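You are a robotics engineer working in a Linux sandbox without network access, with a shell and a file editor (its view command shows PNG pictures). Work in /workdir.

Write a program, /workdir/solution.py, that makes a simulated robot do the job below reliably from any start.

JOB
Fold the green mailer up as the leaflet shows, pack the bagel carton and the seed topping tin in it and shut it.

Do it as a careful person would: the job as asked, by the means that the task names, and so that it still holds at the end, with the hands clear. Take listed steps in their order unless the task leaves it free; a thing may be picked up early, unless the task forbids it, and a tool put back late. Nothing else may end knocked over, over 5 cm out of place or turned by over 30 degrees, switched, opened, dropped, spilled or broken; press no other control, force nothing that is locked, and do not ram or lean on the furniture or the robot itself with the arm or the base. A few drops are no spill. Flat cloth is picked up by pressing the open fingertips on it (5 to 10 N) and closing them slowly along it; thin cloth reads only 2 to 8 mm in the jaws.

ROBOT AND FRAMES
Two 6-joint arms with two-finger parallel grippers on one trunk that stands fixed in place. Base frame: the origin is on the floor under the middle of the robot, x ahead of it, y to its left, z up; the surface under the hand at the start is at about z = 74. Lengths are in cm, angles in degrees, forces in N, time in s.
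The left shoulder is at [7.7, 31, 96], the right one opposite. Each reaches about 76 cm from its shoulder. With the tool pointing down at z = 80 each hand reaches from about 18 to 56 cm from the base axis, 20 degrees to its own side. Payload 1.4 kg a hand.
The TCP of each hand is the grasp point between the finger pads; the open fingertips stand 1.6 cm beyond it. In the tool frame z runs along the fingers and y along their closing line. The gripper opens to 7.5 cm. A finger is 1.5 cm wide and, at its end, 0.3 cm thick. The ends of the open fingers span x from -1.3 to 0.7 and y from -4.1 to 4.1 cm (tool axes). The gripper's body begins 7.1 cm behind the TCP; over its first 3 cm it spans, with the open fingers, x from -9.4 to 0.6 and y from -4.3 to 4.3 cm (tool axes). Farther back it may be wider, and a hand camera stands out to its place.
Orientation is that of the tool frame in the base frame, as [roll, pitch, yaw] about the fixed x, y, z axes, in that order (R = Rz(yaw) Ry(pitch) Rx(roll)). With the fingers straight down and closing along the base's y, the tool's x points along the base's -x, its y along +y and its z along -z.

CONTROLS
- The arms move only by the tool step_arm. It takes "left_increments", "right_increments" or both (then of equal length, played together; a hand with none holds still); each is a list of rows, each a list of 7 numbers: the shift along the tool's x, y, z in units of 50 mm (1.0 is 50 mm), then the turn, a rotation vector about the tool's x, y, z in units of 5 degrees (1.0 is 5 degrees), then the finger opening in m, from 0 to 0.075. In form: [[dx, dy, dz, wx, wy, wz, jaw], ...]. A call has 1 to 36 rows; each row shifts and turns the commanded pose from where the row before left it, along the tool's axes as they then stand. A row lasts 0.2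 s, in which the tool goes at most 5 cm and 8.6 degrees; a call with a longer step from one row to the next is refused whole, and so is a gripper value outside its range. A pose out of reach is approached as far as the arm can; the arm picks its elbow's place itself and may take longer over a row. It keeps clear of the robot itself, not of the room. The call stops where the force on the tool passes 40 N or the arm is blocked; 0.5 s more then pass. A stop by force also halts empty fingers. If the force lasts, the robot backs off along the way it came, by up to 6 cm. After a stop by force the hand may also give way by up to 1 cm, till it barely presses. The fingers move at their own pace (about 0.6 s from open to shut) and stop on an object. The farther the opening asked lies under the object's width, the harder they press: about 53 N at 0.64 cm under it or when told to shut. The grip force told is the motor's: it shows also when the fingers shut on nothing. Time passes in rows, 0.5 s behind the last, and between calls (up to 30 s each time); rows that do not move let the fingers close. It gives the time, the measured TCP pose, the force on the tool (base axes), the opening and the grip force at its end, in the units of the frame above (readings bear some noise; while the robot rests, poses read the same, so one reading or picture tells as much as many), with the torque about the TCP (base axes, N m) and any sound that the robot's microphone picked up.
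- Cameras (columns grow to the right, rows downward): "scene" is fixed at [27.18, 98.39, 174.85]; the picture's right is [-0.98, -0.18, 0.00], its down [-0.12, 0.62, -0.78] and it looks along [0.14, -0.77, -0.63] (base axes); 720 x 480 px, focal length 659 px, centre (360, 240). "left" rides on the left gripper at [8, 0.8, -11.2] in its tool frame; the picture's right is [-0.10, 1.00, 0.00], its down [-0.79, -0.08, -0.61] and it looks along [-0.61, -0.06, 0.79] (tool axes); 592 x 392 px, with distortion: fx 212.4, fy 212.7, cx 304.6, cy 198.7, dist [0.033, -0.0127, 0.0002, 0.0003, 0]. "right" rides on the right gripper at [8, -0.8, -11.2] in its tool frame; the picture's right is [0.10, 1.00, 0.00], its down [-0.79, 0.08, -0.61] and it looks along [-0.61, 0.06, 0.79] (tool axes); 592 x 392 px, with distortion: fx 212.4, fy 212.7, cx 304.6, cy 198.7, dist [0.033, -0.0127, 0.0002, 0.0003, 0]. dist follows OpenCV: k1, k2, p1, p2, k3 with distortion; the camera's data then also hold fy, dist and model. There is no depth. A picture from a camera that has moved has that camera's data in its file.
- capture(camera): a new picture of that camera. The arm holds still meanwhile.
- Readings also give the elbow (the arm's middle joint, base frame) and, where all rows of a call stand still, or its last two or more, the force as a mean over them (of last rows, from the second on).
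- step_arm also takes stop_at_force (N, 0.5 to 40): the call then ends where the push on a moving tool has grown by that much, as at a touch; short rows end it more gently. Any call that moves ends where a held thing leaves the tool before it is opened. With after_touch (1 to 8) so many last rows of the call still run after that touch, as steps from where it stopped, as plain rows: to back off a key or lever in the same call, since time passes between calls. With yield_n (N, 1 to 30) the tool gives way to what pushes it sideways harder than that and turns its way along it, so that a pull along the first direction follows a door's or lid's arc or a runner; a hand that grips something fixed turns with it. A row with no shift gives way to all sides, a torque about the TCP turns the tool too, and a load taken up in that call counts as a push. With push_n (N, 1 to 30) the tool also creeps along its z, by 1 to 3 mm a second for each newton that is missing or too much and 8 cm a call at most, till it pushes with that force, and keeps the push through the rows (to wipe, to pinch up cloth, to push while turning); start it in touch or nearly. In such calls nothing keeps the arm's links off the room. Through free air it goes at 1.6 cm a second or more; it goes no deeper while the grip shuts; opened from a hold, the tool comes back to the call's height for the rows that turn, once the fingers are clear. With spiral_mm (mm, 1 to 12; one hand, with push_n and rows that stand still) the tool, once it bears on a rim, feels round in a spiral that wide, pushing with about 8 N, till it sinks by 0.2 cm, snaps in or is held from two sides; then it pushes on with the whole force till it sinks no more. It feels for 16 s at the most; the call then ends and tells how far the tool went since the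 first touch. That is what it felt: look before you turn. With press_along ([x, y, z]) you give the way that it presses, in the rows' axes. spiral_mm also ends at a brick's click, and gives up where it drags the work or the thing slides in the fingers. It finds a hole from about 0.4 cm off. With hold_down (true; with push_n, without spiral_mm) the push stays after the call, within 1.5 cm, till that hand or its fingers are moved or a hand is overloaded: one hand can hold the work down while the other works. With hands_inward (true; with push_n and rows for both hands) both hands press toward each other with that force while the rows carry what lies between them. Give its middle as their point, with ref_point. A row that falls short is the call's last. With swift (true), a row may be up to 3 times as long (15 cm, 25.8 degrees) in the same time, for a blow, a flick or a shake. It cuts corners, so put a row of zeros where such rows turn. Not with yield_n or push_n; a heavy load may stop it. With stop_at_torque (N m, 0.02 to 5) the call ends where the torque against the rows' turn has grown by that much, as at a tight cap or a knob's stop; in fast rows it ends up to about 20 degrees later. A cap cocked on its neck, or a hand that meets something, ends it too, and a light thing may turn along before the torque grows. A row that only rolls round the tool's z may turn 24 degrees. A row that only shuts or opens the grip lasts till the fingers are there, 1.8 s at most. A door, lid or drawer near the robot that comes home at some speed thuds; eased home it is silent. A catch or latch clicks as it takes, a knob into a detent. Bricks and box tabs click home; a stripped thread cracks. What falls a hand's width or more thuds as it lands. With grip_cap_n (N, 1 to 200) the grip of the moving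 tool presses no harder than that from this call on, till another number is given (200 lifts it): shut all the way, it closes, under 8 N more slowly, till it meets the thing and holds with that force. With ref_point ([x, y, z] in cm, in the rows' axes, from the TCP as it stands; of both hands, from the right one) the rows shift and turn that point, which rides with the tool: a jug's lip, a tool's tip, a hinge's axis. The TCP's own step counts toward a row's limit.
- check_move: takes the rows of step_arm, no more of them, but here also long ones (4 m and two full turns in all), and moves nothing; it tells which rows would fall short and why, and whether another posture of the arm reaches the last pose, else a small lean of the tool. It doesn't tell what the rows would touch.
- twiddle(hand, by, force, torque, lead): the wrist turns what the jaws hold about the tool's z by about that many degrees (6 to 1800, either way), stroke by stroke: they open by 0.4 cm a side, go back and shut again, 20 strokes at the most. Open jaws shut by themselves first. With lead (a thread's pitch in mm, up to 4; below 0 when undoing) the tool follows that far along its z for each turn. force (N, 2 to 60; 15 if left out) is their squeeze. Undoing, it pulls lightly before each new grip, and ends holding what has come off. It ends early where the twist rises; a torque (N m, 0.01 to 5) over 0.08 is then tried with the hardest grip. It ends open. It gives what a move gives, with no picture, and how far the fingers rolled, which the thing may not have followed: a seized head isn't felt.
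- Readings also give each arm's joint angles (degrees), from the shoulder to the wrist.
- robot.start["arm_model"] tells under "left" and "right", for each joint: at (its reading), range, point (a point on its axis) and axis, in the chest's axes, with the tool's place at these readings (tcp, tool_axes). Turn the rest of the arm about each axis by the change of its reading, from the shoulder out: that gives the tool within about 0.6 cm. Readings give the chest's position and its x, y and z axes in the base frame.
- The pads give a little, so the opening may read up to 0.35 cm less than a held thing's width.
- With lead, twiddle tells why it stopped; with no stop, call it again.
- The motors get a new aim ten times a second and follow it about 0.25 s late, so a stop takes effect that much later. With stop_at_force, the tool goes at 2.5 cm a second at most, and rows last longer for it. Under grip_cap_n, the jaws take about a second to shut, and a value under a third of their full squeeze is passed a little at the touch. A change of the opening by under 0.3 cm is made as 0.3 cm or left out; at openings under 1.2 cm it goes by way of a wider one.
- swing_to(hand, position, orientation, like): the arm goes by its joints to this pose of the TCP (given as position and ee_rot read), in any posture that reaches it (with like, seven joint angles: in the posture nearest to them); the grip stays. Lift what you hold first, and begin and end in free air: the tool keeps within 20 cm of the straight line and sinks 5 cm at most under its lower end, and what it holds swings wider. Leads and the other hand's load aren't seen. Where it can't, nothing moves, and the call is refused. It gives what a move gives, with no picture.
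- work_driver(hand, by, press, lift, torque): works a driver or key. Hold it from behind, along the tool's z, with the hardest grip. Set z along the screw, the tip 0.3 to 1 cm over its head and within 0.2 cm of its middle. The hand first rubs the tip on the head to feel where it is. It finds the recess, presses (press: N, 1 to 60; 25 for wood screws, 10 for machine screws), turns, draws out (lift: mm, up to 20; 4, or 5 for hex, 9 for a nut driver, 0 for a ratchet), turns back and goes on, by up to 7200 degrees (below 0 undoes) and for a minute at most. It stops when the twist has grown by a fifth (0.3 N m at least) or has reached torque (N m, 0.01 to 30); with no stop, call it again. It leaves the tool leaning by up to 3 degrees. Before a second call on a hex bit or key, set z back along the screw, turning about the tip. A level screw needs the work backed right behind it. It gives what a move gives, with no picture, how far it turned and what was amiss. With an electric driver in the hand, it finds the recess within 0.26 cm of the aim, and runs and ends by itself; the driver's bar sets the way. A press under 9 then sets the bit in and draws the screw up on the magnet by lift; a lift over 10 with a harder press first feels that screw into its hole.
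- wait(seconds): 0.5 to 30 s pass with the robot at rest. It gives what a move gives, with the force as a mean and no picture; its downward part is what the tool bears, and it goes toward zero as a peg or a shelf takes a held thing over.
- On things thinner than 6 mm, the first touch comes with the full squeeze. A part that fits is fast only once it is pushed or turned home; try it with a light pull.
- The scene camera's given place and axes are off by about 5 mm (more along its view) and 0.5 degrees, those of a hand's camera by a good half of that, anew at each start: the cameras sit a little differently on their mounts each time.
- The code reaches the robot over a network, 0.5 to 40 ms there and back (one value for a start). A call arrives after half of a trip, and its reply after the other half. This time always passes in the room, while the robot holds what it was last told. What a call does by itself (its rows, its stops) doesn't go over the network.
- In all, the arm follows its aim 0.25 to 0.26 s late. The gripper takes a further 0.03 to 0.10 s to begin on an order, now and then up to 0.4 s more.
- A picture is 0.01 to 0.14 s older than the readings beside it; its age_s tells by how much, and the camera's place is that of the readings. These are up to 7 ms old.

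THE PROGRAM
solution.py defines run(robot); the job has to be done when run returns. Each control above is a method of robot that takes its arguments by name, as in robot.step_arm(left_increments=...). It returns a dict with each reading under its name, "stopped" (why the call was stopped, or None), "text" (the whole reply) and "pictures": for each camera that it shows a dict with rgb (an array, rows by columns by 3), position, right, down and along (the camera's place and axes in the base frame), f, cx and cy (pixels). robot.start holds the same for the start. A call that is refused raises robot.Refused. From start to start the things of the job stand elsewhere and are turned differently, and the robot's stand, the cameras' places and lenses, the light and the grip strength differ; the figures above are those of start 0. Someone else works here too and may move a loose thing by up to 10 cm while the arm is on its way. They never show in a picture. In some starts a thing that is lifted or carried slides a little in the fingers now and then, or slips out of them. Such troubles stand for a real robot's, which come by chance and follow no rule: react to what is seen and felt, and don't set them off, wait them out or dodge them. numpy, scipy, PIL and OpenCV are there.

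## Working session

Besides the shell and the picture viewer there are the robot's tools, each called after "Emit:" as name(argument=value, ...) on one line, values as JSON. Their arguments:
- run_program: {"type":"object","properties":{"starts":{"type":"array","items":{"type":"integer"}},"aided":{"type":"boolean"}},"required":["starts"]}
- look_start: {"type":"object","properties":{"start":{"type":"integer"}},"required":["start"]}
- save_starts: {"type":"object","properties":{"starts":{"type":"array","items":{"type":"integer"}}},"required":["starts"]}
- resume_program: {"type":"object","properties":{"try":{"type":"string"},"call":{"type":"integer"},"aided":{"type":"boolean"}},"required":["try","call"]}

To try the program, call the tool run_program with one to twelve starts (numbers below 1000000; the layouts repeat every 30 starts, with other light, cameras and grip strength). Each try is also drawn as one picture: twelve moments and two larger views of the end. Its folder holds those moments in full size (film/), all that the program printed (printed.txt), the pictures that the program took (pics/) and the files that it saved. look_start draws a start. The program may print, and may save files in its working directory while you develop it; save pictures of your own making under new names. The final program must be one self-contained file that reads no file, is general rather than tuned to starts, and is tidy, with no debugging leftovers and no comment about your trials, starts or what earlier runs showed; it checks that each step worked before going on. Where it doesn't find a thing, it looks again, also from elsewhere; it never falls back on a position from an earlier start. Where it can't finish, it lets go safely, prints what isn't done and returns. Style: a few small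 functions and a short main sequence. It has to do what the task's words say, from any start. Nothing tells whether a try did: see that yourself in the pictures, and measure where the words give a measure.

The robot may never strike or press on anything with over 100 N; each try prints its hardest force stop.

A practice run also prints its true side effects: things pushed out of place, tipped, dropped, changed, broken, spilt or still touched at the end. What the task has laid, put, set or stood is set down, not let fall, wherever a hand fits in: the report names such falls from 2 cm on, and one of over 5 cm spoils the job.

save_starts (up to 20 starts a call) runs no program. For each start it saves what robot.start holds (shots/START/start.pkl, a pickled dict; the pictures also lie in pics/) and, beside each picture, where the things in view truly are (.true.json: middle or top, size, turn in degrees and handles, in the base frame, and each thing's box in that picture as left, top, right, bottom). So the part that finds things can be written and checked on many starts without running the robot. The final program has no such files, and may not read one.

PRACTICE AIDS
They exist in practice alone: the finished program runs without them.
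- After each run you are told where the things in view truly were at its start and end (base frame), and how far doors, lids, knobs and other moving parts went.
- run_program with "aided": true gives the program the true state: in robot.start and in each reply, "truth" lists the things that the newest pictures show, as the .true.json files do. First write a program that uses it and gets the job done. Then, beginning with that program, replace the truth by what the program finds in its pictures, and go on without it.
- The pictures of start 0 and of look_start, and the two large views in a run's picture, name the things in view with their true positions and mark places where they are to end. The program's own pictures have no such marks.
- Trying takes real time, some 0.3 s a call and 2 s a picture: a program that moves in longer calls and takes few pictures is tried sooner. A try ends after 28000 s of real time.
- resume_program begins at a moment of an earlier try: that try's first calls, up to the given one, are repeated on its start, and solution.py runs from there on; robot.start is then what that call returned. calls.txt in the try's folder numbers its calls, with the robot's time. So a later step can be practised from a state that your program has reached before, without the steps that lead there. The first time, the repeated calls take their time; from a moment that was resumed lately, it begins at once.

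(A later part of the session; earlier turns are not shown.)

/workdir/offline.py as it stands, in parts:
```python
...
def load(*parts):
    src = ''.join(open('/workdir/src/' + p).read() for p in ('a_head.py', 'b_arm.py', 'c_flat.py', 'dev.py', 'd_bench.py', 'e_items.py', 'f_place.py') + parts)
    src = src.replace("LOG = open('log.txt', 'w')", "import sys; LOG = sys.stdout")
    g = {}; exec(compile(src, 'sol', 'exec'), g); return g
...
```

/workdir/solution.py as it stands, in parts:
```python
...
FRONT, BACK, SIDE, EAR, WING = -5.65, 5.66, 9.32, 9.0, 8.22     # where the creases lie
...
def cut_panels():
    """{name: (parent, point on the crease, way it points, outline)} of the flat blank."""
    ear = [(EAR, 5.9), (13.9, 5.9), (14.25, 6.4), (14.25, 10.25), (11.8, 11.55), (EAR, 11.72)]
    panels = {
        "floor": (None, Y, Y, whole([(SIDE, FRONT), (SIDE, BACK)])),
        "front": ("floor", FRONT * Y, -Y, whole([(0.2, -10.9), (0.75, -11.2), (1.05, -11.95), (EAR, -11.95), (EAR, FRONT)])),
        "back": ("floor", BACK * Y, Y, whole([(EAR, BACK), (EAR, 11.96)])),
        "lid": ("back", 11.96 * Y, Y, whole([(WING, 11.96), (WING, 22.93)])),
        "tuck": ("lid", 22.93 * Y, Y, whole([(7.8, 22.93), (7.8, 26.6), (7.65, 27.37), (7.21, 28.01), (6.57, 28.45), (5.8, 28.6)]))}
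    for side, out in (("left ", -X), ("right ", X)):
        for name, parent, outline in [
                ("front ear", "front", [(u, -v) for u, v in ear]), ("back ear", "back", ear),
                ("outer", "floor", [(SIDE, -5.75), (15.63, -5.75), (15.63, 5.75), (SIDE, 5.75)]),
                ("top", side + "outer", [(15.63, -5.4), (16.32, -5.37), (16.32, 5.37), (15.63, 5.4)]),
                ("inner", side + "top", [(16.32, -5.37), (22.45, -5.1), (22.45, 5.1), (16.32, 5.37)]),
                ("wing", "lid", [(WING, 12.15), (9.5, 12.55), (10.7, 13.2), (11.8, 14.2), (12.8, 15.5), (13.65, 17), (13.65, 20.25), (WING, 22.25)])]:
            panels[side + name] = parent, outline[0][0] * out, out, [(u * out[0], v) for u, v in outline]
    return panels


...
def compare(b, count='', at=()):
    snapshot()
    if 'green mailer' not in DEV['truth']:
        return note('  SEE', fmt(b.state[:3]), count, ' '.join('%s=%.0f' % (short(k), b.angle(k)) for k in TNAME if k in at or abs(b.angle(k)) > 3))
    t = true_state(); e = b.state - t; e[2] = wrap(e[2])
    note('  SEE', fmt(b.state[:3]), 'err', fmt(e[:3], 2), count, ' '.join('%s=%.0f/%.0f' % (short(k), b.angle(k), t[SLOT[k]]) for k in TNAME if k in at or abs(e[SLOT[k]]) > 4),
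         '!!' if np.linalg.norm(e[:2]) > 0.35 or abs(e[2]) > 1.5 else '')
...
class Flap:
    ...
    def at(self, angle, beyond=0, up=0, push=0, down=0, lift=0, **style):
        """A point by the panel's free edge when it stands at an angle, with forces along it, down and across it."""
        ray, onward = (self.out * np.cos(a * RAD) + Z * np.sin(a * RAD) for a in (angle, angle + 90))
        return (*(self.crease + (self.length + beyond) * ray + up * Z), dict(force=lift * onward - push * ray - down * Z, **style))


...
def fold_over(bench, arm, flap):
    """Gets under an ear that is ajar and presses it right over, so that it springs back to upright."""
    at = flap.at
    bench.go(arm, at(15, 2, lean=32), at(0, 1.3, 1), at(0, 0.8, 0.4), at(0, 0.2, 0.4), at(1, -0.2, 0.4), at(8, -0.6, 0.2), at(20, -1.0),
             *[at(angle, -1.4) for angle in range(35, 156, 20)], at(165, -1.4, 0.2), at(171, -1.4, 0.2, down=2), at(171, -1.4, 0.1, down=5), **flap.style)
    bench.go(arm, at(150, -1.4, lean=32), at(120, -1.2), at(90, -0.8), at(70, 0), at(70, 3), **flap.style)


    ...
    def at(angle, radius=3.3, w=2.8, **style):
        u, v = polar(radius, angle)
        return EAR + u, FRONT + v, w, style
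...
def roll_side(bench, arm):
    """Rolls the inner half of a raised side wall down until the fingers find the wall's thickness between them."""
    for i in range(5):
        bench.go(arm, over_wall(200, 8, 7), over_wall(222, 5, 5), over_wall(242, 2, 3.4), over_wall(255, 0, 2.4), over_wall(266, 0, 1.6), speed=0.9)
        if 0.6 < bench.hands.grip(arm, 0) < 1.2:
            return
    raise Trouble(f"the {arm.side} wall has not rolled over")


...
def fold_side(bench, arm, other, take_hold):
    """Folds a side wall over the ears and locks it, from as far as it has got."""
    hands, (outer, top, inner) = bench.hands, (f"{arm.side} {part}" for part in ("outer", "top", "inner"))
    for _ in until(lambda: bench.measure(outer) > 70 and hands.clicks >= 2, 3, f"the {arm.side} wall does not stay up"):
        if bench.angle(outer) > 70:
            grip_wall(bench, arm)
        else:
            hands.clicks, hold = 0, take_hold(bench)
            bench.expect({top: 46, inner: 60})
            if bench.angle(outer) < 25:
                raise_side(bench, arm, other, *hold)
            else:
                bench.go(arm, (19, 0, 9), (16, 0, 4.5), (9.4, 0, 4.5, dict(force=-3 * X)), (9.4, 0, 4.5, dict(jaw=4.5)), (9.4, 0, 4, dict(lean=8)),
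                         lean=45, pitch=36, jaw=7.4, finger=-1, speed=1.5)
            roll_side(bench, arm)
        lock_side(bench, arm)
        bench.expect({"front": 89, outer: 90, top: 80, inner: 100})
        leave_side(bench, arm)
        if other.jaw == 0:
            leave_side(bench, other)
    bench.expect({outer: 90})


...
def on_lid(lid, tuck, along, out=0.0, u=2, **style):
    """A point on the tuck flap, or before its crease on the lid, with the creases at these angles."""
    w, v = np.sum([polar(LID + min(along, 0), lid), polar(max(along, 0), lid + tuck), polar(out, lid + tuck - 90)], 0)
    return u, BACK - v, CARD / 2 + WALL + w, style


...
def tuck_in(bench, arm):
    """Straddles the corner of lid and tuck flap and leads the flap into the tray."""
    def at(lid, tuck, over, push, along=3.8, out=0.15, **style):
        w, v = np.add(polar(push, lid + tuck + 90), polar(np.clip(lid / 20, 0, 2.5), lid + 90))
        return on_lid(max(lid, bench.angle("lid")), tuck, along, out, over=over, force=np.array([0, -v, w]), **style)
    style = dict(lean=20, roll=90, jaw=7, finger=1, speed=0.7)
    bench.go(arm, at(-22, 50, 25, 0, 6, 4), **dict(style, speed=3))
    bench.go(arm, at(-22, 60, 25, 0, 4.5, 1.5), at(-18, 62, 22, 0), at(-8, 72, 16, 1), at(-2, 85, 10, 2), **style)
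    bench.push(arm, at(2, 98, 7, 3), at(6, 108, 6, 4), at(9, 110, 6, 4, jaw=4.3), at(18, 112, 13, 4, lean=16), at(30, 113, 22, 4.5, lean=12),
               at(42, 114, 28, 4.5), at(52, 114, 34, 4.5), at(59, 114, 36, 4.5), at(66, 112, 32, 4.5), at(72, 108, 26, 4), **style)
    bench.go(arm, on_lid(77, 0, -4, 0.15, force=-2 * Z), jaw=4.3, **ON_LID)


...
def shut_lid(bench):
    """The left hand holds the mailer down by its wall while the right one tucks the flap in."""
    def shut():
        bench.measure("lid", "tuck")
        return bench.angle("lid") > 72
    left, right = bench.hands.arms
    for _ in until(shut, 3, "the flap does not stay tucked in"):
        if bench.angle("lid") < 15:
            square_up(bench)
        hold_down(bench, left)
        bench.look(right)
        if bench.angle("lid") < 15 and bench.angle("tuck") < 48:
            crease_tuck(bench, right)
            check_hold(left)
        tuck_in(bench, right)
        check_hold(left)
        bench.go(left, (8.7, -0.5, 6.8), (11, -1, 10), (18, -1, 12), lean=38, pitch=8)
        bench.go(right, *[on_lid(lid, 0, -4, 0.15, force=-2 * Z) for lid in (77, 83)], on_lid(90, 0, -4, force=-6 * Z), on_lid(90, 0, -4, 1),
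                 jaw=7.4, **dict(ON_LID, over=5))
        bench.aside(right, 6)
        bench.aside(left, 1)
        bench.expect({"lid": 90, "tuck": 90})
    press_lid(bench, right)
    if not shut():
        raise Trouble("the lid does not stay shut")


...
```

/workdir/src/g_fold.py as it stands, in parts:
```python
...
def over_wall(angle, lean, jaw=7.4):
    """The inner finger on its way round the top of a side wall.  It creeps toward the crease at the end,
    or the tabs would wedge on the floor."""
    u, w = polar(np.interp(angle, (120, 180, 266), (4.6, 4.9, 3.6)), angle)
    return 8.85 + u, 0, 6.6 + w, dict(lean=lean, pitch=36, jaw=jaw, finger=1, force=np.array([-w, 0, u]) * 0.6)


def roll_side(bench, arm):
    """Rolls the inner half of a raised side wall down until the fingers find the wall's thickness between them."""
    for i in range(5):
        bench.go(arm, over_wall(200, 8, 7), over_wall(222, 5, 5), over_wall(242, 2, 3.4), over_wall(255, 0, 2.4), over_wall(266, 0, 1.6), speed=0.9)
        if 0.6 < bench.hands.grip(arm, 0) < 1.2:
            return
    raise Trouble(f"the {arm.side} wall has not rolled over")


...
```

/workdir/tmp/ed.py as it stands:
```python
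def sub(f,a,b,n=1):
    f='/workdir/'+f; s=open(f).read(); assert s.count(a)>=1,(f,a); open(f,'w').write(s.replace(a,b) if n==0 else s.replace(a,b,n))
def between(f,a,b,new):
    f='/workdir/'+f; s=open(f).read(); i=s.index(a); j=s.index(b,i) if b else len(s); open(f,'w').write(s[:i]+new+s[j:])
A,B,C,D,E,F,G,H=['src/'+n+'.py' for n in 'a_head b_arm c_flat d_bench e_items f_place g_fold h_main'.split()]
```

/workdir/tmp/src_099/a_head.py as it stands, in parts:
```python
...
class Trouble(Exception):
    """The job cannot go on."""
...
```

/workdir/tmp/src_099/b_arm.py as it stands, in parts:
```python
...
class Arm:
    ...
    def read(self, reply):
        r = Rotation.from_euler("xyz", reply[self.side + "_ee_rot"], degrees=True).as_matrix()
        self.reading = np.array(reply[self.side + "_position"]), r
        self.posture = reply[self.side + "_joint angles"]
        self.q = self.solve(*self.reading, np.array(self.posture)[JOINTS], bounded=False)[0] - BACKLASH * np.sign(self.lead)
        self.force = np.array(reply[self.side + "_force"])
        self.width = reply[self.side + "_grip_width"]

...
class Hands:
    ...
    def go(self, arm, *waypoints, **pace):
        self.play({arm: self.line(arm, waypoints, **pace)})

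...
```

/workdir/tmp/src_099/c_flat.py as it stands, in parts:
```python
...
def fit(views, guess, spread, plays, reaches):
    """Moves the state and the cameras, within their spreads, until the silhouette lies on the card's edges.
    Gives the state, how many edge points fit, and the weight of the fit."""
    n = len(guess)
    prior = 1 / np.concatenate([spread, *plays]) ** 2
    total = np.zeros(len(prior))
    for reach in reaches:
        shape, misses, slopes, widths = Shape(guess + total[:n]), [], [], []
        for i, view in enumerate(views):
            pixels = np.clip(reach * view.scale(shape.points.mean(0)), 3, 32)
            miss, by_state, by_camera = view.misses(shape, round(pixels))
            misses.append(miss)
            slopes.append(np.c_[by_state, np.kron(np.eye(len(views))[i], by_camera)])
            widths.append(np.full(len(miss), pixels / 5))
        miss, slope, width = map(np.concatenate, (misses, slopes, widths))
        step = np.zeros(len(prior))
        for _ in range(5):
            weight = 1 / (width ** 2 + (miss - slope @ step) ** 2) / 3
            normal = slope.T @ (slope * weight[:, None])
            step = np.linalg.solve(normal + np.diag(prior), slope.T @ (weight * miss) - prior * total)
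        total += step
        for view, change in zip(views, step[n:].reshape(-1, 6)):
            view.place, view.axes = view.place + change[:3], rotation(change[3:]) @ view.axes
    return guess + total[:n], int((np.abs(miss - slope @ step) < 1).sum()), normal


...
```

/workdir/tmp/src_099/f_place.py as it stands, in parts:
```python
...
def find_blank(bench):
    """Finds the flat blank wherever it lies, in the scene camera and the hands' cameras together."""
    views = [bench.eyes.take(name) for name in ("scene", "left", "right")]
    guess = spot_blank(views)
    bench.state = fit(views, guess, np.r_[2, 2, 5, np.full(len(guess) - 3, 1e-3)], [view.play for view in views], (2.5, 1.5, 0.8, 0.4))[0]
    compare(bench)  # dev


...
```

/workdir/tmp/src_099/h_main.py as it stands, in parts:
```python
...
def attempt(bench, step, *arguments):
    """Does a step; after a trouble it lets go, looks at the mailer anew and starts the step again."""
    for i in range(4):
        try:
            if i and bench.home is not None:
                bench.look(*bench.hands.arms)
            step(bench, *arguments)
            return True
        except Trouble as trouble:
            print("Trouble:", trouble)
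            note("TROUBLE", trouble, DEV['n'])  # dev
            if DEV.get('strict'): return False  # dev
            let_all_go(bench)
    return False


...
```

```bash
cd /workdir && python3 - <<'EOF'
import pickle, numpy as np, cv2, glob, json, os
d=pickle.load(open('runs/101_start75/dev.pkl','rb'))
print(sorted(os.listdir('runs/101_start75/pics'))[:8])
best=[]
for v in d['views']:
    t=v['truth'].get('leaflet')
    if t and v['name']!='scene':
        c=np.array(t['centre']); dd=(c-v['place'])@v['axes']
        if dd[2]>0 and abs(dd[0]/dd[2])<0.7 and abs(dd[1]/dd[2])<0.6: best.append((round(np.linalg.norm(dd),1),v['n'],v['name'],np.round(dd[:2]/dd[2],2)))
print(sorted(best)[:10], t)
EOF
```

```text
['000_left.json', '000_left.png', '000_right.json', '000_right.png', '000_scene.json', '000_scene.png', '002_scene.json', '002_scene.png']
[(np.float64(51.0), 472, 'right', array([-0.67,  0.21])), (np.float64(51.1), 464, 'right', array([-0.66,  0.2 ])), (np.float64(51.5), 427, 'right', array([-0.7,  0.2])), (np.float64(51.5), 430, 'right', array([-0.7,  0.2])), (np.float64(51.5), 437, 'right', array([-0.7,  0.2])), (np.float64(51.6), 400, 'right', array([-0.69,  0.22])), (np.float64(51.6), 404, 'right', array([-0.69,  0.22])), (np.float64(59.0), 463, 'left', array([0.39, 0.28])), (np.float64(59.0), 471, 'left', array([0.39, 0.28])), (np.float64(60.0), 387, 'left', array([0.4 , 0.29]))] {'name': 'leaflet', 'centre': [76.5, -8.0, 87.3], 'size': [42.0, 19.3, 26.5], 'yaw': -93.0, 'tilt': 0, 'foot_top_z': [74.0, 100.5]}
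```

View /workdir/tmp/l.png

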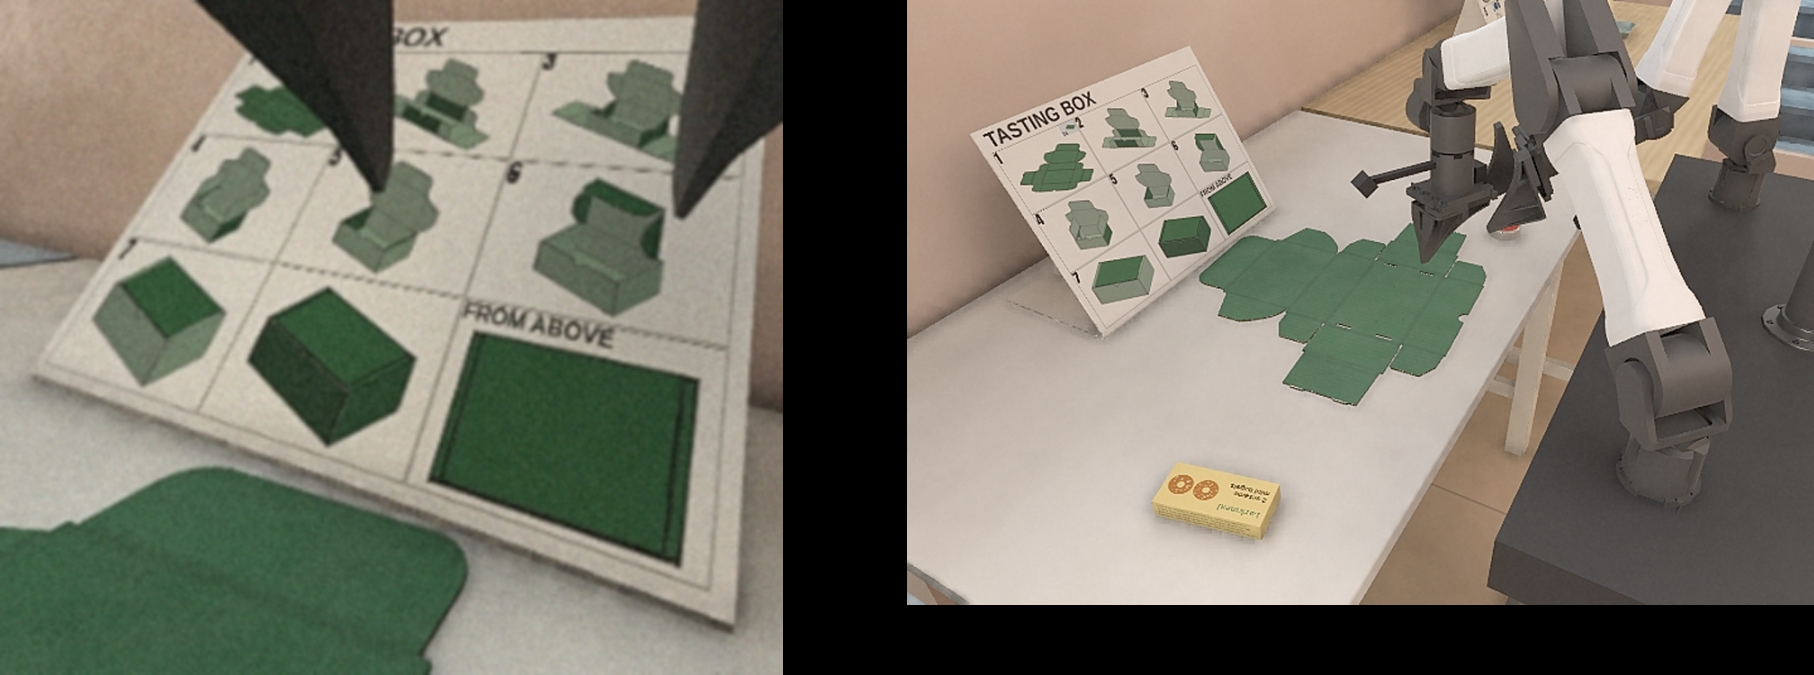

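```bash
cd /workdir && python3 - <<'EOF'
import pickle, numpy as np, glob, json
d=pickle.load(open('runs/101_start75/dev.pkl','rb'))
for v in (d['views'][3], d['views'][-30], d['views'][-1]):
    for k in ('green mailer','green mailer inside','bagel carton','seed topping tin'):
        print(v['n'], v['truth'].get(k))
EOF
ls shots | head -3; ls shots/0 shots/0/pics 2>/dev/null; ls *.md notes* 2>/dev/null
```

```text
7 {'name': 'green mailer', 'centre': [33.4, -6.3, 74.1], 'size': [18.6, 11.3, 0.3], 'yaw': -58.0, 'tilt': 0, 'foot_top_z': [74.0, 74.3]}
7 {'name': 'green mailer inside', 'top': [33.8, -6.1, 74.3], 'size': [14.2, 8.6], 'yaw': -58.0}
7 {'name': 'bagel carton', 'centre': [38.2, 25.1, 75.1], 'size': [11.8, 5.6, 2.2], 'yaw': 175.0, 'tilt': 0, 'foot_top_z': [74.0, 76.2]}
7 {'name': 'seed topping tin', 'centre': [35.2, -39.5, 74.8], 'size': [5.4, 5.4, 1.7], 'yaw': -95.0, 'tilt': 0, 'foot_top_z': [74.0, 75.7]}
358 {'name': 'green mailer', 'centre': [38.8, -0.8, 74.1], 'size': [18.6, 11.3, 0.3], 'yaw': -91.0, 'tilt': 0, 'foot_top_z': [74.0, 74.3]}
358 {'name': 'green mailer inside', 'top': [39.2, -0.8, 74.3], 'size': [14.2, 8.6], 'yaw': -91.0}
358 {'name': 'bagel carton', 'centre': [38.2, -0.7, 82.6], 'size': [11.8, 5.6, 2.2], 'yaw': 89.0, 'tilt': 9, 'foot_top_z': [81.0, 84.2]}
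358 {'name': 'seed topping tin', 'centre': [35.2, -39.5, 74.8], 'size': [5.4, 5.4, 1.7], 'yaw': -95.0, 'tilt': 0, 'foot_top_z': [74.0, 75.7]}
472 {'name': 'green mailer', 'centre': [39.6, -1.2, 74.1], 'size': [18.6, 11.3, 0.3], 'yaw': -92.0, 'tilt': 0, 'foot_top_z': [74.0, 74.3]}
472 {'name': 'green mailer inside', 'top': [40.1, -1.1, 74.3], 'size': [14.2, 8.6], 'yaw': -92.0}
472 {'name': 'bagel carton', 'centre': [40.0, -1.0, 75.4], 'size': [11.8, 5.6, 2.2], 'yaw': 88.0, 'tilt': 0, 'foot_top_z': [74.3, 76.5]}
472 {'name': 'seed topping tin', 'centre': [40.1, -1.3, 77.3], 'size': [5.4, 5.4, 1.7], 'yaw': 11.0, 'tilt': 0, 'foot_top_z': [76.5, 78.2]}
0
1
10
shots/0:
pics
start.pkl

shots/0/pics:
000_left.json
000_left.png
000_left.true.json
000_right.json
000_right.png
000_right.true.json
000_scene.json
000_scene.png
000_scene.true.json
```

```bash
cd /workdir && for f in $(grep -l "TROUBLE something slipped" runs/*/log.txt); do awk -v f=$f '/^STAGE/{s=$2} /left the tool/{l=$0} /TROUBLE something slipped/{print substr(f,6,12), s, substr(l,1,150)}' $f; done | tail -40
```

```text
084_start2/l tin 363  R(42.5 12.8 4.5) e(17.5 15.0 -0.0) F(-2 -8 -0) j2.7/0  stopped in row 2 (right hand): the held thing left the tool; the commanded pose is now the
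085_start13/ right 237  R(9.0 -3.1 0.9) e(0.0 -1.6 -1.9) F(-1 -0 1) j0.9/4 M(38.7 -0.2 -92 tilt1) lbe=90 riw=109 rwt=72 stopped in row 1 (right hand): the held thing lef
085_start16/ right 234  R(9.1 -2.7 0.3) e(0.1 -1.2 -2.5) F(-0 1 -1) j1.1/4 M(39.2 0.1 -90 tilt1) riw=109 rwt=69 stopped in row 1 (right hand): the held thing left the to
092_start15/ front 118  R(8.2 -0.4 14.6) e(-0.8 -6.0 6.1) F(1 -1 1) j0.0/40 M(38.3 -0.2 -91 tilt3) bw=-2 fw=3 lbe=90 rbe=90 stopped in row 8 (right hand): the held thing
092_start19/ tin 339  R(33.4 -3.9 4.5) e(-0.0 0.1 -0.0) F(-0 -1 -2) j2.5/0  stopped in row 2 (right hand): the held thing left the tool; the commanded pose is now the 
100_start63/ front 140  R(8.5 4.2 11.0) e(-0.6 -1.4 2.6) F(0 -1 -0) j0.0/44 M(38.8 0.1 -91) lbe=89 rbe=89 stopped in row 5 (right hand): the held thing left the tool; th
101_start75/ carton 305  L(-25.3 -2.7 4.3) e(-0.3 -0.2 -0.3) F(-0 1 -0) j2.8/0  stopped in row 14 (left hand): the held thing left the tool; the commanded pose is now the
```

```bash
cd /workdir && cp -r src tmp/src_101 && cd tmp && cat > p1.py <<'EOF'
from ed import *
sub(F,'''    bench.state = fit(views, guess, np.r_[2, 2, 5, np.full(len(guess) - 3, 1e-3)], [view.play for view in views], (2.5, 1.5, 0.8, 0.4))[0]
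    compare(bench)  # dev
''','''    spread = np.r_[2, 2, 5, np.full(len(guess) - 3, 1e-3)]
    bench.state, count, _ = fit(views, guess, spread, [view.play for view in views], (2.5, 1.5, 0.8, 0.4))
    compare(bench, count)  # dev
    if count < 60:
        raise Trouble("the blank is not to be seen")
''')
sub(G,"    for i in range(5):\n        bench.go(arm, over_wall(200","    for _ in range(5):\n        bench.go(arm, over_wall(200")
sub(H,"        except Trouble as trouble:","        except (Trouble, bench.hands.robot.Refused) as trouble:")
EOF
python3 p1.py; cd ..; cat > final.sh <<'EOF'
#!/bin/bash
cd /workdir/src; cat a_head.py b_arm.py c_flat.py d_bench.py e_items.py f_place.py g_fold.py h_main.py | grep -v '# dev$' > ../tmp/final.py
python3 - <<'PY'
import re
s=open('/workdir/tmp/final.py').read()
s=re.sub(r'\n+(# -{20,})', r'\n\n\n\1', s)
open('/workdir/solution.py','w').write(s)
PY
python3 -m py_compile ../solution.py
EOF
chmod +x final.sh; ./final.sh; wc solution.py; grep -nE "note\(|DEV|compare|trace|keep\(|snapshot|open\(|pickle|truth|fmt\(|local\(" solution.py; python3 -m pyflakes solution.py 2>&1 | head; awk 'length>140' solution.py | wc -l; awk '{print length}' solution.py | sort -n | tail -3; grep -n "^# " solution.py
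```

```text
 1458  9229 71972 solution.py
python3.13: No module named pyflakes
6
148
150
154
53:# ---------------------------------------------------------------- arms
286:# ---------------------------------------------------------------- the mailer's shape
375:# ---------------------------------------------------------------- seeing
573:# ---------------------------------------------------------------- moves in the mailer's frame
705:# ---------------------------------------------------------------- the carton and the tin
869:# ---------------------------------------------------------------- bringing the blank before the robot
1006:# ---------------------------------------------------------------- ears, front wall and back wall
1174:# ---------------------------------------------------------------- side walls
1269:# ---------------------------------------------------------------- the lid
1397:# ---------------------------------------------------------------- the job
```

```bash
cd /workdir && python3 - <<'EOF'
import ast, builtins
src=open('solution.py').read(); t=ast.parse(src)
# unused locals / args / undefined / unused globals
glob=set()
for n in t.body:
    if isinstance(n,(ast.FunctionDef,ast.ClassDef)): glob.add(n.name)
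    elif isinstance(n,(ast.Import,ast.ImportFrom)): glob|={a.asname or a.name for a in n.names}
    else: glob|={x.id for x in ast.walk(n) if isinstance(x,ast.Name) and isinstance(x.ctx,ast.Store)}
loads={x.id for x in ast.walk(t) if isinstance(x,ast.Name) and isinstance(x.ctx,ast.Load)}
attrs={x.attr for x in ast.walk(t) if isinstance(x,ast.Attribute) and isinstance(x.ctx,ast.Load)}
print('unused globals',glob-loads)
print('unused attrs',{x.attr for x in ast.walk(t) if isinstance(x,ast.Attribute) and isinstance(x.ctx,ast.Store)}-attrs)
def fns(b):
    for n in b:
        if isinstance(n,ast.FunctionDef): yield n
        elif isinstance(n,ast.ClassDef):
            for m in fns(n.body):
                if m.name not in attrs and not m.name.startswith('__'): print('unused method',m.name)
                yield m
L=[]
for f in fns(t.body):
    st={x.id for x in ast.walk(f) if isinstance(x,ast.Name) and isinstance(x.ctx,ast.Store)}|{x.arg for x in ast.walk(f) if isinstance(x,ast.arg)}|{x.name for x in ast.walk(f) if isinstance(x,(ast.FunctionDef,ast.ExceptHandler)) and x is not f}
    ld={x.id for x in ast.walk(f) if isinstance(x,ast.Name) and isinstance(x.ctx,ast.Load)}
    u=st-ld-{'_','self',None}; d=ld-st-glob-set(dir(builtins))
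    if u or d: print(f.name,'unused',u,'undefined',d)
    L.append((f.end_lineno-f.lineno+1,f.name))
print(sorted(L)[::-1][:12], len(L))
for i,l in enumerate(src.split('\n')):
    if len(l)>140: print(i+1,len(l),l.strip()[:80])
EOF
```

```text
unused globals {'run'}
unused attrs set()
[(36, 'send'), (31, 'look'), (31, 'calibrate'), (26, 'pick'), (25, 'shut_lid'), (25, 'raise_back_wall'), (24, 'fit'), (22, 'run'), (21, 'fold_wings'), (21, 'fold_side'), (20, 'stand_back_ear'), (20, 'lay_out')] 125
311 150 ("wing", "lid", [(WING, 12.15), (9.5, 12.55), (10.7, 13.2), (11.8, 14.2), (12.8,
1039 154 *[at(angle, -1.4) for angle in range(35, 156, 20)], at(165, -1.4, 0.2), at(171, 
1204 148 bench.go(arm, over_wall(200, 8, 7), over_wall(222, 5, 5), over_wall(242, 2, 3.4)
1258 147 bench.go(arm, (19, 0, 9), (16, 0, 4.5), (9.4, 0, 4.5, dict(force=-3 * X)), (9.4,
1351 141 bench.push(arm, at(2, 98, 7, 3), at(6, 108, 6, 4), at(9, 110, 6, 4, jaw=4.3), at
1387 141 bench.go(right, *[on_lid(lid, 0, -4, 0.15, force=-2 * Z) for lid in (77, 83)], o
```

```bash
cd /workdir/tmp && cat > p1.py <<'EOF'
from ed import *
sub(C,'''(12.8, 15.5), (13.65, 17), (13.65, 20.25), (WING, 22.25)])]:''','''(12.8, 15.5), (13.65, 17),
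                                 (13.65, 20.25), (WING, 22.25)])]:''')
sub(G,'''at(165, -1.4, 0.2), at(171, -1.4, 0.2, down=2), at(171, -1.4, 0.1, down=5), **flap.style)''','''at(165, -1.4, 0.2),
             at(171, -1.4, 0.2, down=2), at(171, -1.4, 0.1, down=5), **flap.style)''')
sub(G,'''over_wall(242, 2, 3.4), over_wall(255, 0, 2.4), over_wall(266, 0, 1.6), speed=0.9)''','''over_wall(242, 2, 3.4), over_wall(255, 0, 2.4),
                 over_wall(266, 0, 1.6), speed=0.9)''')
sub(G,'''(9.4, 0, 4.5, dict(jaw=4.5)), (9.4, 0, 4, dict(lean=8)),
                         lean=45,''','''(9.4, 0, 4.5, dict(jaw=4.5)),
                         (9.4, 0, 4, dict(lean=8)), lean=45,''')
sub(G,'''at(18, 112, 13, 4, lean=16), at(30, 113, 22, 4.5, lean=12),
               at(42, 114, 28, 4.5), at(52, 114, 34, 4.5), at(59, 114, 36, 4.5), at(66, 112, 32, 4.5), at(72, 108, 26, 4), **style)''','''at(18, 112, 13, 4, lean=16),
               at(30, 113, 22, 4.5, lean=12), at(42, 114, 28, 4.5), at(52, 114, 34, 4.5), at(59, 114, 36, 4.5),
               at(66, 112, 32, 4.5), at(72, 108, 26, 4), **style)''')
sub(G,'''on_lid(90, 0, -4, force=-6 * Z), on_lid(90, 0, -4, 1),
                 jaw=7.4,''','''on_lid(90, 0, -4, force=-6 * Z),
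                 on_lid(90, 0, -4, 1), jaw=7.4,''')
EOF
python3 p1.py; cd ..; ./final.sh; awk 'length>140' solution.py | wc -l; md5sum solution.py
```

```text
0
b0ca2ab63fc7948d47a60759db589233  solution.py
```

Emit:
run_program(starts=[108,109,110,111,112,113,114,115,116,117,118,119])

```text
start 108: the program ran to its end; ended at 544 s after 442 calls; force stops 0; side effects: none; picture: runs/102_start108/film.png
truly, at the start (base frame, cm): green mailer middle [41.3, -10.3, 74.1], turned -115.0 degrees; bagel carton middle [32.3, 18.2, 75.1], turned -128.0 degrees; green mailer inside top [41.7, -10.5, 74.3], turned -115.0 degrees; seed topping tin middle [44.2, -33.4, 74.8], turned -66.0 degrees; green mailer right wall top middle [34.6, -24.8, 74.1], turned to 0.0 degrees (shut 90.0, open 0.0); green mailer right inner wall middle [33.1, -27.9, 74.1], turned to 0.0 degrees (shut 90.0, open 0.0); green mailer right outer wall middle [36.1, -21.6, 74.1], turned to -0.0 degrees (shut 90.0, open 0.0); green mailer right front ear middle [28.6, -17.1, 74.1], turned to -0.0 degrees (shut 90.0, open 0.0); green mailer right back ear middle [44.3, -24.4, 74.1], turned to 0.0 degrees (shut 90.0, open 0.0); green mailer left front ear middle [38.3, 3.8, 74.1], turned to -0.0 degrees (shut 90.0, open 0.0); green mailer front wall middle [33.4, -6.6, 74.1], turned to 0.0 degrees (shut 90.0, open 0.0); green mailer back wall middle [49.3, -14.0, 74.1], turned to -0.0 degrees (shut 90.0, open 0.0); green mailer right lid wing middle [52.7, -27.2, 74.1], turned to 0.0 degrees (shut 90.0, open 0.0); green mailer left outer wall middle [46.6, 1.0, 74.1], turned to -0.0 degrees (shut 90.0, open 0.0); green mailer left wall top middle [48.1, 4.2, 74.1], turned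 to 0.0 degrees (shut 90.0, open 0.0); green mailer left inner wall middle [49.5, 7.3, 74.1], turned to 0.0 degrees (shut 90.0, open 0.0)
truly, at the end (base frame, cm): green mailer right wall top middle [39.8, -9.9, 80.5], turned to 79.2 degrees (shut 90.0, open 0.0); green mailer left wall top middle [40.5, 8.2, 80.5], turned to 81.6 degrees (shut 90.0, open 0.0); green mailer right outer wall middle [39.7, -10.2, 77.3], turned to 89.7 degrees (shut 90.0, open 0.0); green mailer left outer wall middle [40.5, 8.5, 77.3], turned to 89.6 degrees (shut 90.0, open 0.0); green mailer right inner wall middle [39.8, -9.5, 77.5], turned to 100.0 degrees (shut 90.0, open 0.0); green mailer left inner wall middle [40.4, 7.8, 77.5], turned to 97.7 degrees (shut 90.0, open 0.0); green mailer lid middle [40.1, -0.9, 80.2], turned to 91.3 degrees (shut 90.0, open 0.0); green mailer front wall middle [34.4, -0.6, 77.3], turned to 89.3 degrees (shut 90.0, open 0.0); green mailer tuck flap middle [34.7, -0.6, 77.2], turned to 88.3 degrees (shut 90.0, open 0.0); leaflet middle [81.8, -17.0, 87.3], turned -89.0 degrees
truly, parts that move: green mailer right wall top turns from 90 (shut) to 0 (open) degrees: 0 at the start, 0 to 88.6 on the way, 79.2 at the end; green mailer right inner wall turns from 90 (shut) to 0 (open) degrees: 0 at the start, 0 to 111.5 on the way, 100 at the end; green mailer right outer wall turns from 90 (shut) to 0 (open) degrees: -0 at the start, -0.1 to 90.4 on the way, 89.7 at the end; green mailer right front ear turns from 90 (shut) to 0 (open) degrees: -0 at the start, -52 to 172 on the way, 89.5 at the end; green mailer right back ear turns from 90 (shut) to 0 (open) degrees: 0 at the start, 0 to 172 on the way, 89.5 at the end; green mailer left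 front ear turns from 90 (shut) to 0 (open) degrees: -0 at the start, -52 to 172 on the way, 89.5 at the end; green mailer front wall turns from 90 (shut) to 0 (open) degrees: 0 at the start, 0 to 153.7 on the way, 89.3 at the end; green mailer back wall turns from 90 (shut) to 0 (open) degrees: -0 at the start, -0.2 to 91.1 on the way, 91.1 at the end
The mailer is folded, packed and shut.

start 109: the program ran to its end; ended at 607 s after 485 calls; force stops 1, the hardest at 68 N; side effects: none; picture: runs/102_start109/film.png
truly, at the start (base frame, cm): green mailer middle [47.1, -4.1, 74.1], turned -139.0 degrees; bagel carton middle [39.6, 23.3, 75.1], turned 93.0 degrees; green mailer inside top [47.3, -4.4, 74.3], turned -139.0 degrees; seed topping tin middle [36.5, -30.5, 74.8], turned -178.0 degrees; green mailer right inner wall middle [32.5, -16.9, 74.1], turned to 0.0 degrees (shut 90.0, open 0.0); green mailer right wall top middle [35.1, -14.7, 74.1], turned to 0.0 degrees (shut 90.0, open 0.0); green mailer right outer wall middle [37.7, -12.4, 74.1], turned to -0.0 degrees (shut 90.0, open 0.0); green mailer right front ear middle [32.7, -5.2, 74.1], turned to -0.0 degrees (shut 90.0, open 0.0); green mailer right back ear middle [44.1, -18.2, 74.1], turned to 0.0 degrees (shut 90.0, open 0.0); green mailer front wall middle [41.3, 2.5, 74.1], turned to 0.0 degrees (shut 90.0, open 0.0); green mailer right lid wing middle [50.7, -24.2, 74.1], turned to 0.0 degrees (shut 90.0, open 0.0); green mailer back wall middle [52.9, -10.8, 74.1], turned to -0.0 degrees (shut 90.0, open 0.0); green mailer left front ear middle [50.0, 10.0, 74.1], turned to -0.0 degrees (shut 90.0, open 0.0); green mailer lid middle [58.6, -17.3, 74.1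], turned to -0.0 degrees (shut 90.0, open 0.0); green mailer left outer wall middle [56.5, 4.1, 74.1], turned to -0.0 degrees (shut 90.0, open 0.0); green mailer left back ear middle [61.4, -3.1, 74.1], turned to 0.0 degrees (shut 90.0, open 0.0)
truly, at the end (base frame, cm): green mailer right wall top middle [39.6, -10.1, 80.5], turned to 78.9 degrees (shut 90.0, open 0.0); green mailer left wall top middle [40.0, 7.9, 80.5], turned to 84.2 degrees (shut 90.0, open 0.0); green mailer right outer wall middle [39.6, -10.5, 77.3], turned to 89.7 degrees (shut 90.0, open 0.0); green mailer left outer wall middle [40.0, 8.2, 77.3], turned to 89.6 degrees (shut 90.0, open 0.0); green mailer right inner wall middle [39.6, -9.7, 77.5], turned to 100.4 degrees (shut 90.0, open 0.0); green mailer left inner wall middle [40.0, 7.5, 77.4], turned to 95.1 degrees (shut 90.0, open 0.0); green mailer lid middle [39.9, -1.1, 80.2], turned to 91.3 degrees (shut 90.0, open 0.0); green mailer tuck flap middle [34.4, -1.0, 77.2], turned to 88.3 degrees (shut 90.0, open 0.0); green mailer front wall middle [34.1, -1.0, 77.3], turned to 89.3 degrees (shut 90.0, open 0.0)
truly, parts that move: green mailer right inner wall turns from 90 (shut) to 0 (open) degrees: 0 at the start, 0 to 111 on the way, 100.4 at the end; green mailer right wall top turns from 90 (shut) to 0 (open) degrees: 0 at the start, 0 to 90.1 on the way, 78.9 at the end; green mailer right outer wall turns from 90 (shut) to 0 (open) degrees: -0 at the start, -0 to 90.4 on the way, 89.7 at the end; green mailer right front ear turns from 90 (shut) to 0 (open) degrees: -0 at the start, -42.8 to 172 on the way, 89.5 at the end; green mailer right back ear turns from 90 (shut) to 0 (open) degrees: 0 at the start, 0 to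 172 on the way, 89.5 at the end; green mailer front wall turns from 90 (shut) to 0 (open) degrees: 0 at the start, 0 to 151 on the way, 89.3 at the end; green mailer right lid wing turns from 90 (shut) to 0 (open) degrees: 0 at the start, 0 to 172 on the way, 103.2 at the end; green mailer back wall turns from 90 (shut) to 0 (open) degrees: -0 at the start, -13.7 to 91.1 on the way, 91.1 at the end
Trouble: an arm was stopped
The mailer is folded, packed and shut.

start 110: the program ran to its end; ended at 538 s after 431 calls; force stops 0; side effects: none; picture: runs/102_start110/film.png
truly, at the start (base frame, cm): green mailer middle [46.4, -5.0, 74.1], turned -85.0 degrees; bagel carton middle [51.9, 32.2, 75.1], turned -96.0 degrees; green mailer inside top [46.8, -4.9, 74.3], turned -85.0 degrees; seed topping tin middle [65.2, -36.6, 74.8], turned -48.0 degrees; green mailer left front ear middle [36.7, 5.7, 74.1], turned to -0.0 degrees (shut 90.0, open 0.0); green mailer left inner wall middle [44.5, 14.4, 74.1], turned to 0.0 degrees (shut 90.0, open 0.0); green mailer left wall top middle [44.9, 10.9, 74.1], turned to 0.0 degrees (shut 90.0, open 0.0); green mailer left outer wall middle [45.2, 7.5, 74.1], turned to -0.0 degrees (shut 90.0, open 0.0); green mailer front wall middle [37.6, -5.8, 74.1], turned to 0.0 degrees (shut 90.0, open 0.0); green mailer left back ear middle [53.9, 7.3, 74.1], turned to 0.0 degrees (shut 90.0, open 0.0); green mailer back wall middle [55.2, -4.1, 74.1], turned to -0.0 degrees (shut 90.0, open 0.0); green mailer right front ear middle [38.8, -17.2, 74.1], turned to -0.0 degrees (shut 90.0, open 0.0); green mailer left lid wing middle [62.8, 7.2, 74.1], turned to 0.0 degrees (shut 90.0, open 0.0); green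 mailer right outer wall middle [47.6, -17.4, 74.1], turned to -0.0 degrees (shut 90.0, open 0.0); green mailer lid middle [63.7, -3.3, 74.1], turned to -0.0 degrees (shut 90.0, open 0.0); green mailer right inner wall middle [48.2, -24.3, 74.1], turned to 0.0 degrees (shut 90.0, open 0.0)
truly, at the end (base frame, cm): green mailer right wall top middle [40.1, -9.9, 80.5], turned to 79.1 degrees (shut 90.0, open 0.0); green mailer left wall top middle [40.1, 8.1, 80.5], turned to 85.3 degrees (shut 90.0, open 0.0); green mailer right outer wall middle [40.1, -10.2, 77.3], turned to 89.7 degrees (shut 90.0, open 0.0); green mailer left outer wall middle [40.1, 8.5, 77.3], turned to 89.6 degrees (shut 90.0, open 0.0); green mailer right inner wall middle [40.1, -9.5, 77.5], turned to 100.1 degrees (shut 90.0, open 0.0); green mailer left inner wall middle [40.1, 7.7, 77.4], turned to 94.0 degrees (shut 90.0, open 0.0); green mailer lid middle [40.1, -0.9, 80.2], turned to 91.3 degrees (shut 90.0, open 0.0); green mailer front wall middle [34.4, -0.9, 77.3], turned to 89.3 degrees (shut 90.0, open 0.0)
truly, parts that move: green mailer left front ear turns from 90 (shut) to 0 (open) degrees: -0 at the start, -39.1 to 172 on the way, 89.5 at the end; green mailer left inner wall turns from 90 (shut) to 0 (open) degrees: 0 at the start, 0 to 110.2 on the way, 94 at the end; green mailer left wall top turns from 90 (shut) to 0 (open) degrees: 0 at the start, 0 to 90.8 on the way, 85.3 at the end; green mailer left outer wall turns from 90 (shut) to 0 (open) degrees: -0 at the start, -0 to 90.4 on the way, 89.6 at the end; green mailer front wall turns from 90 (shut) to 0 (open) degrees: 0 at the start, -0.1 to 150.1 on the way, 89.3 at the end; green mailer left back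 ear turns from 90 (shut) to 0 (open) degrees: 0 at the start, 0 to 172 on the way, 89.5 at the end; green mailer back wall turns from 90 (shut) to 0 (open) degrees: -0 at the start, -0.1 to 91.1 on the way, 91.1 at the end; green mailer right front ear turns from 90 (shut) to 0 (open) degrees: -0 at the start, -39.1 to 172 on the way, 89.5 at the end
The mailer is folded, packed and shut.

start 111: the program ran to its end; ended at 552 s after 435 calls; force stops 0; side effects: none; picture: runs/102_start111/film.png
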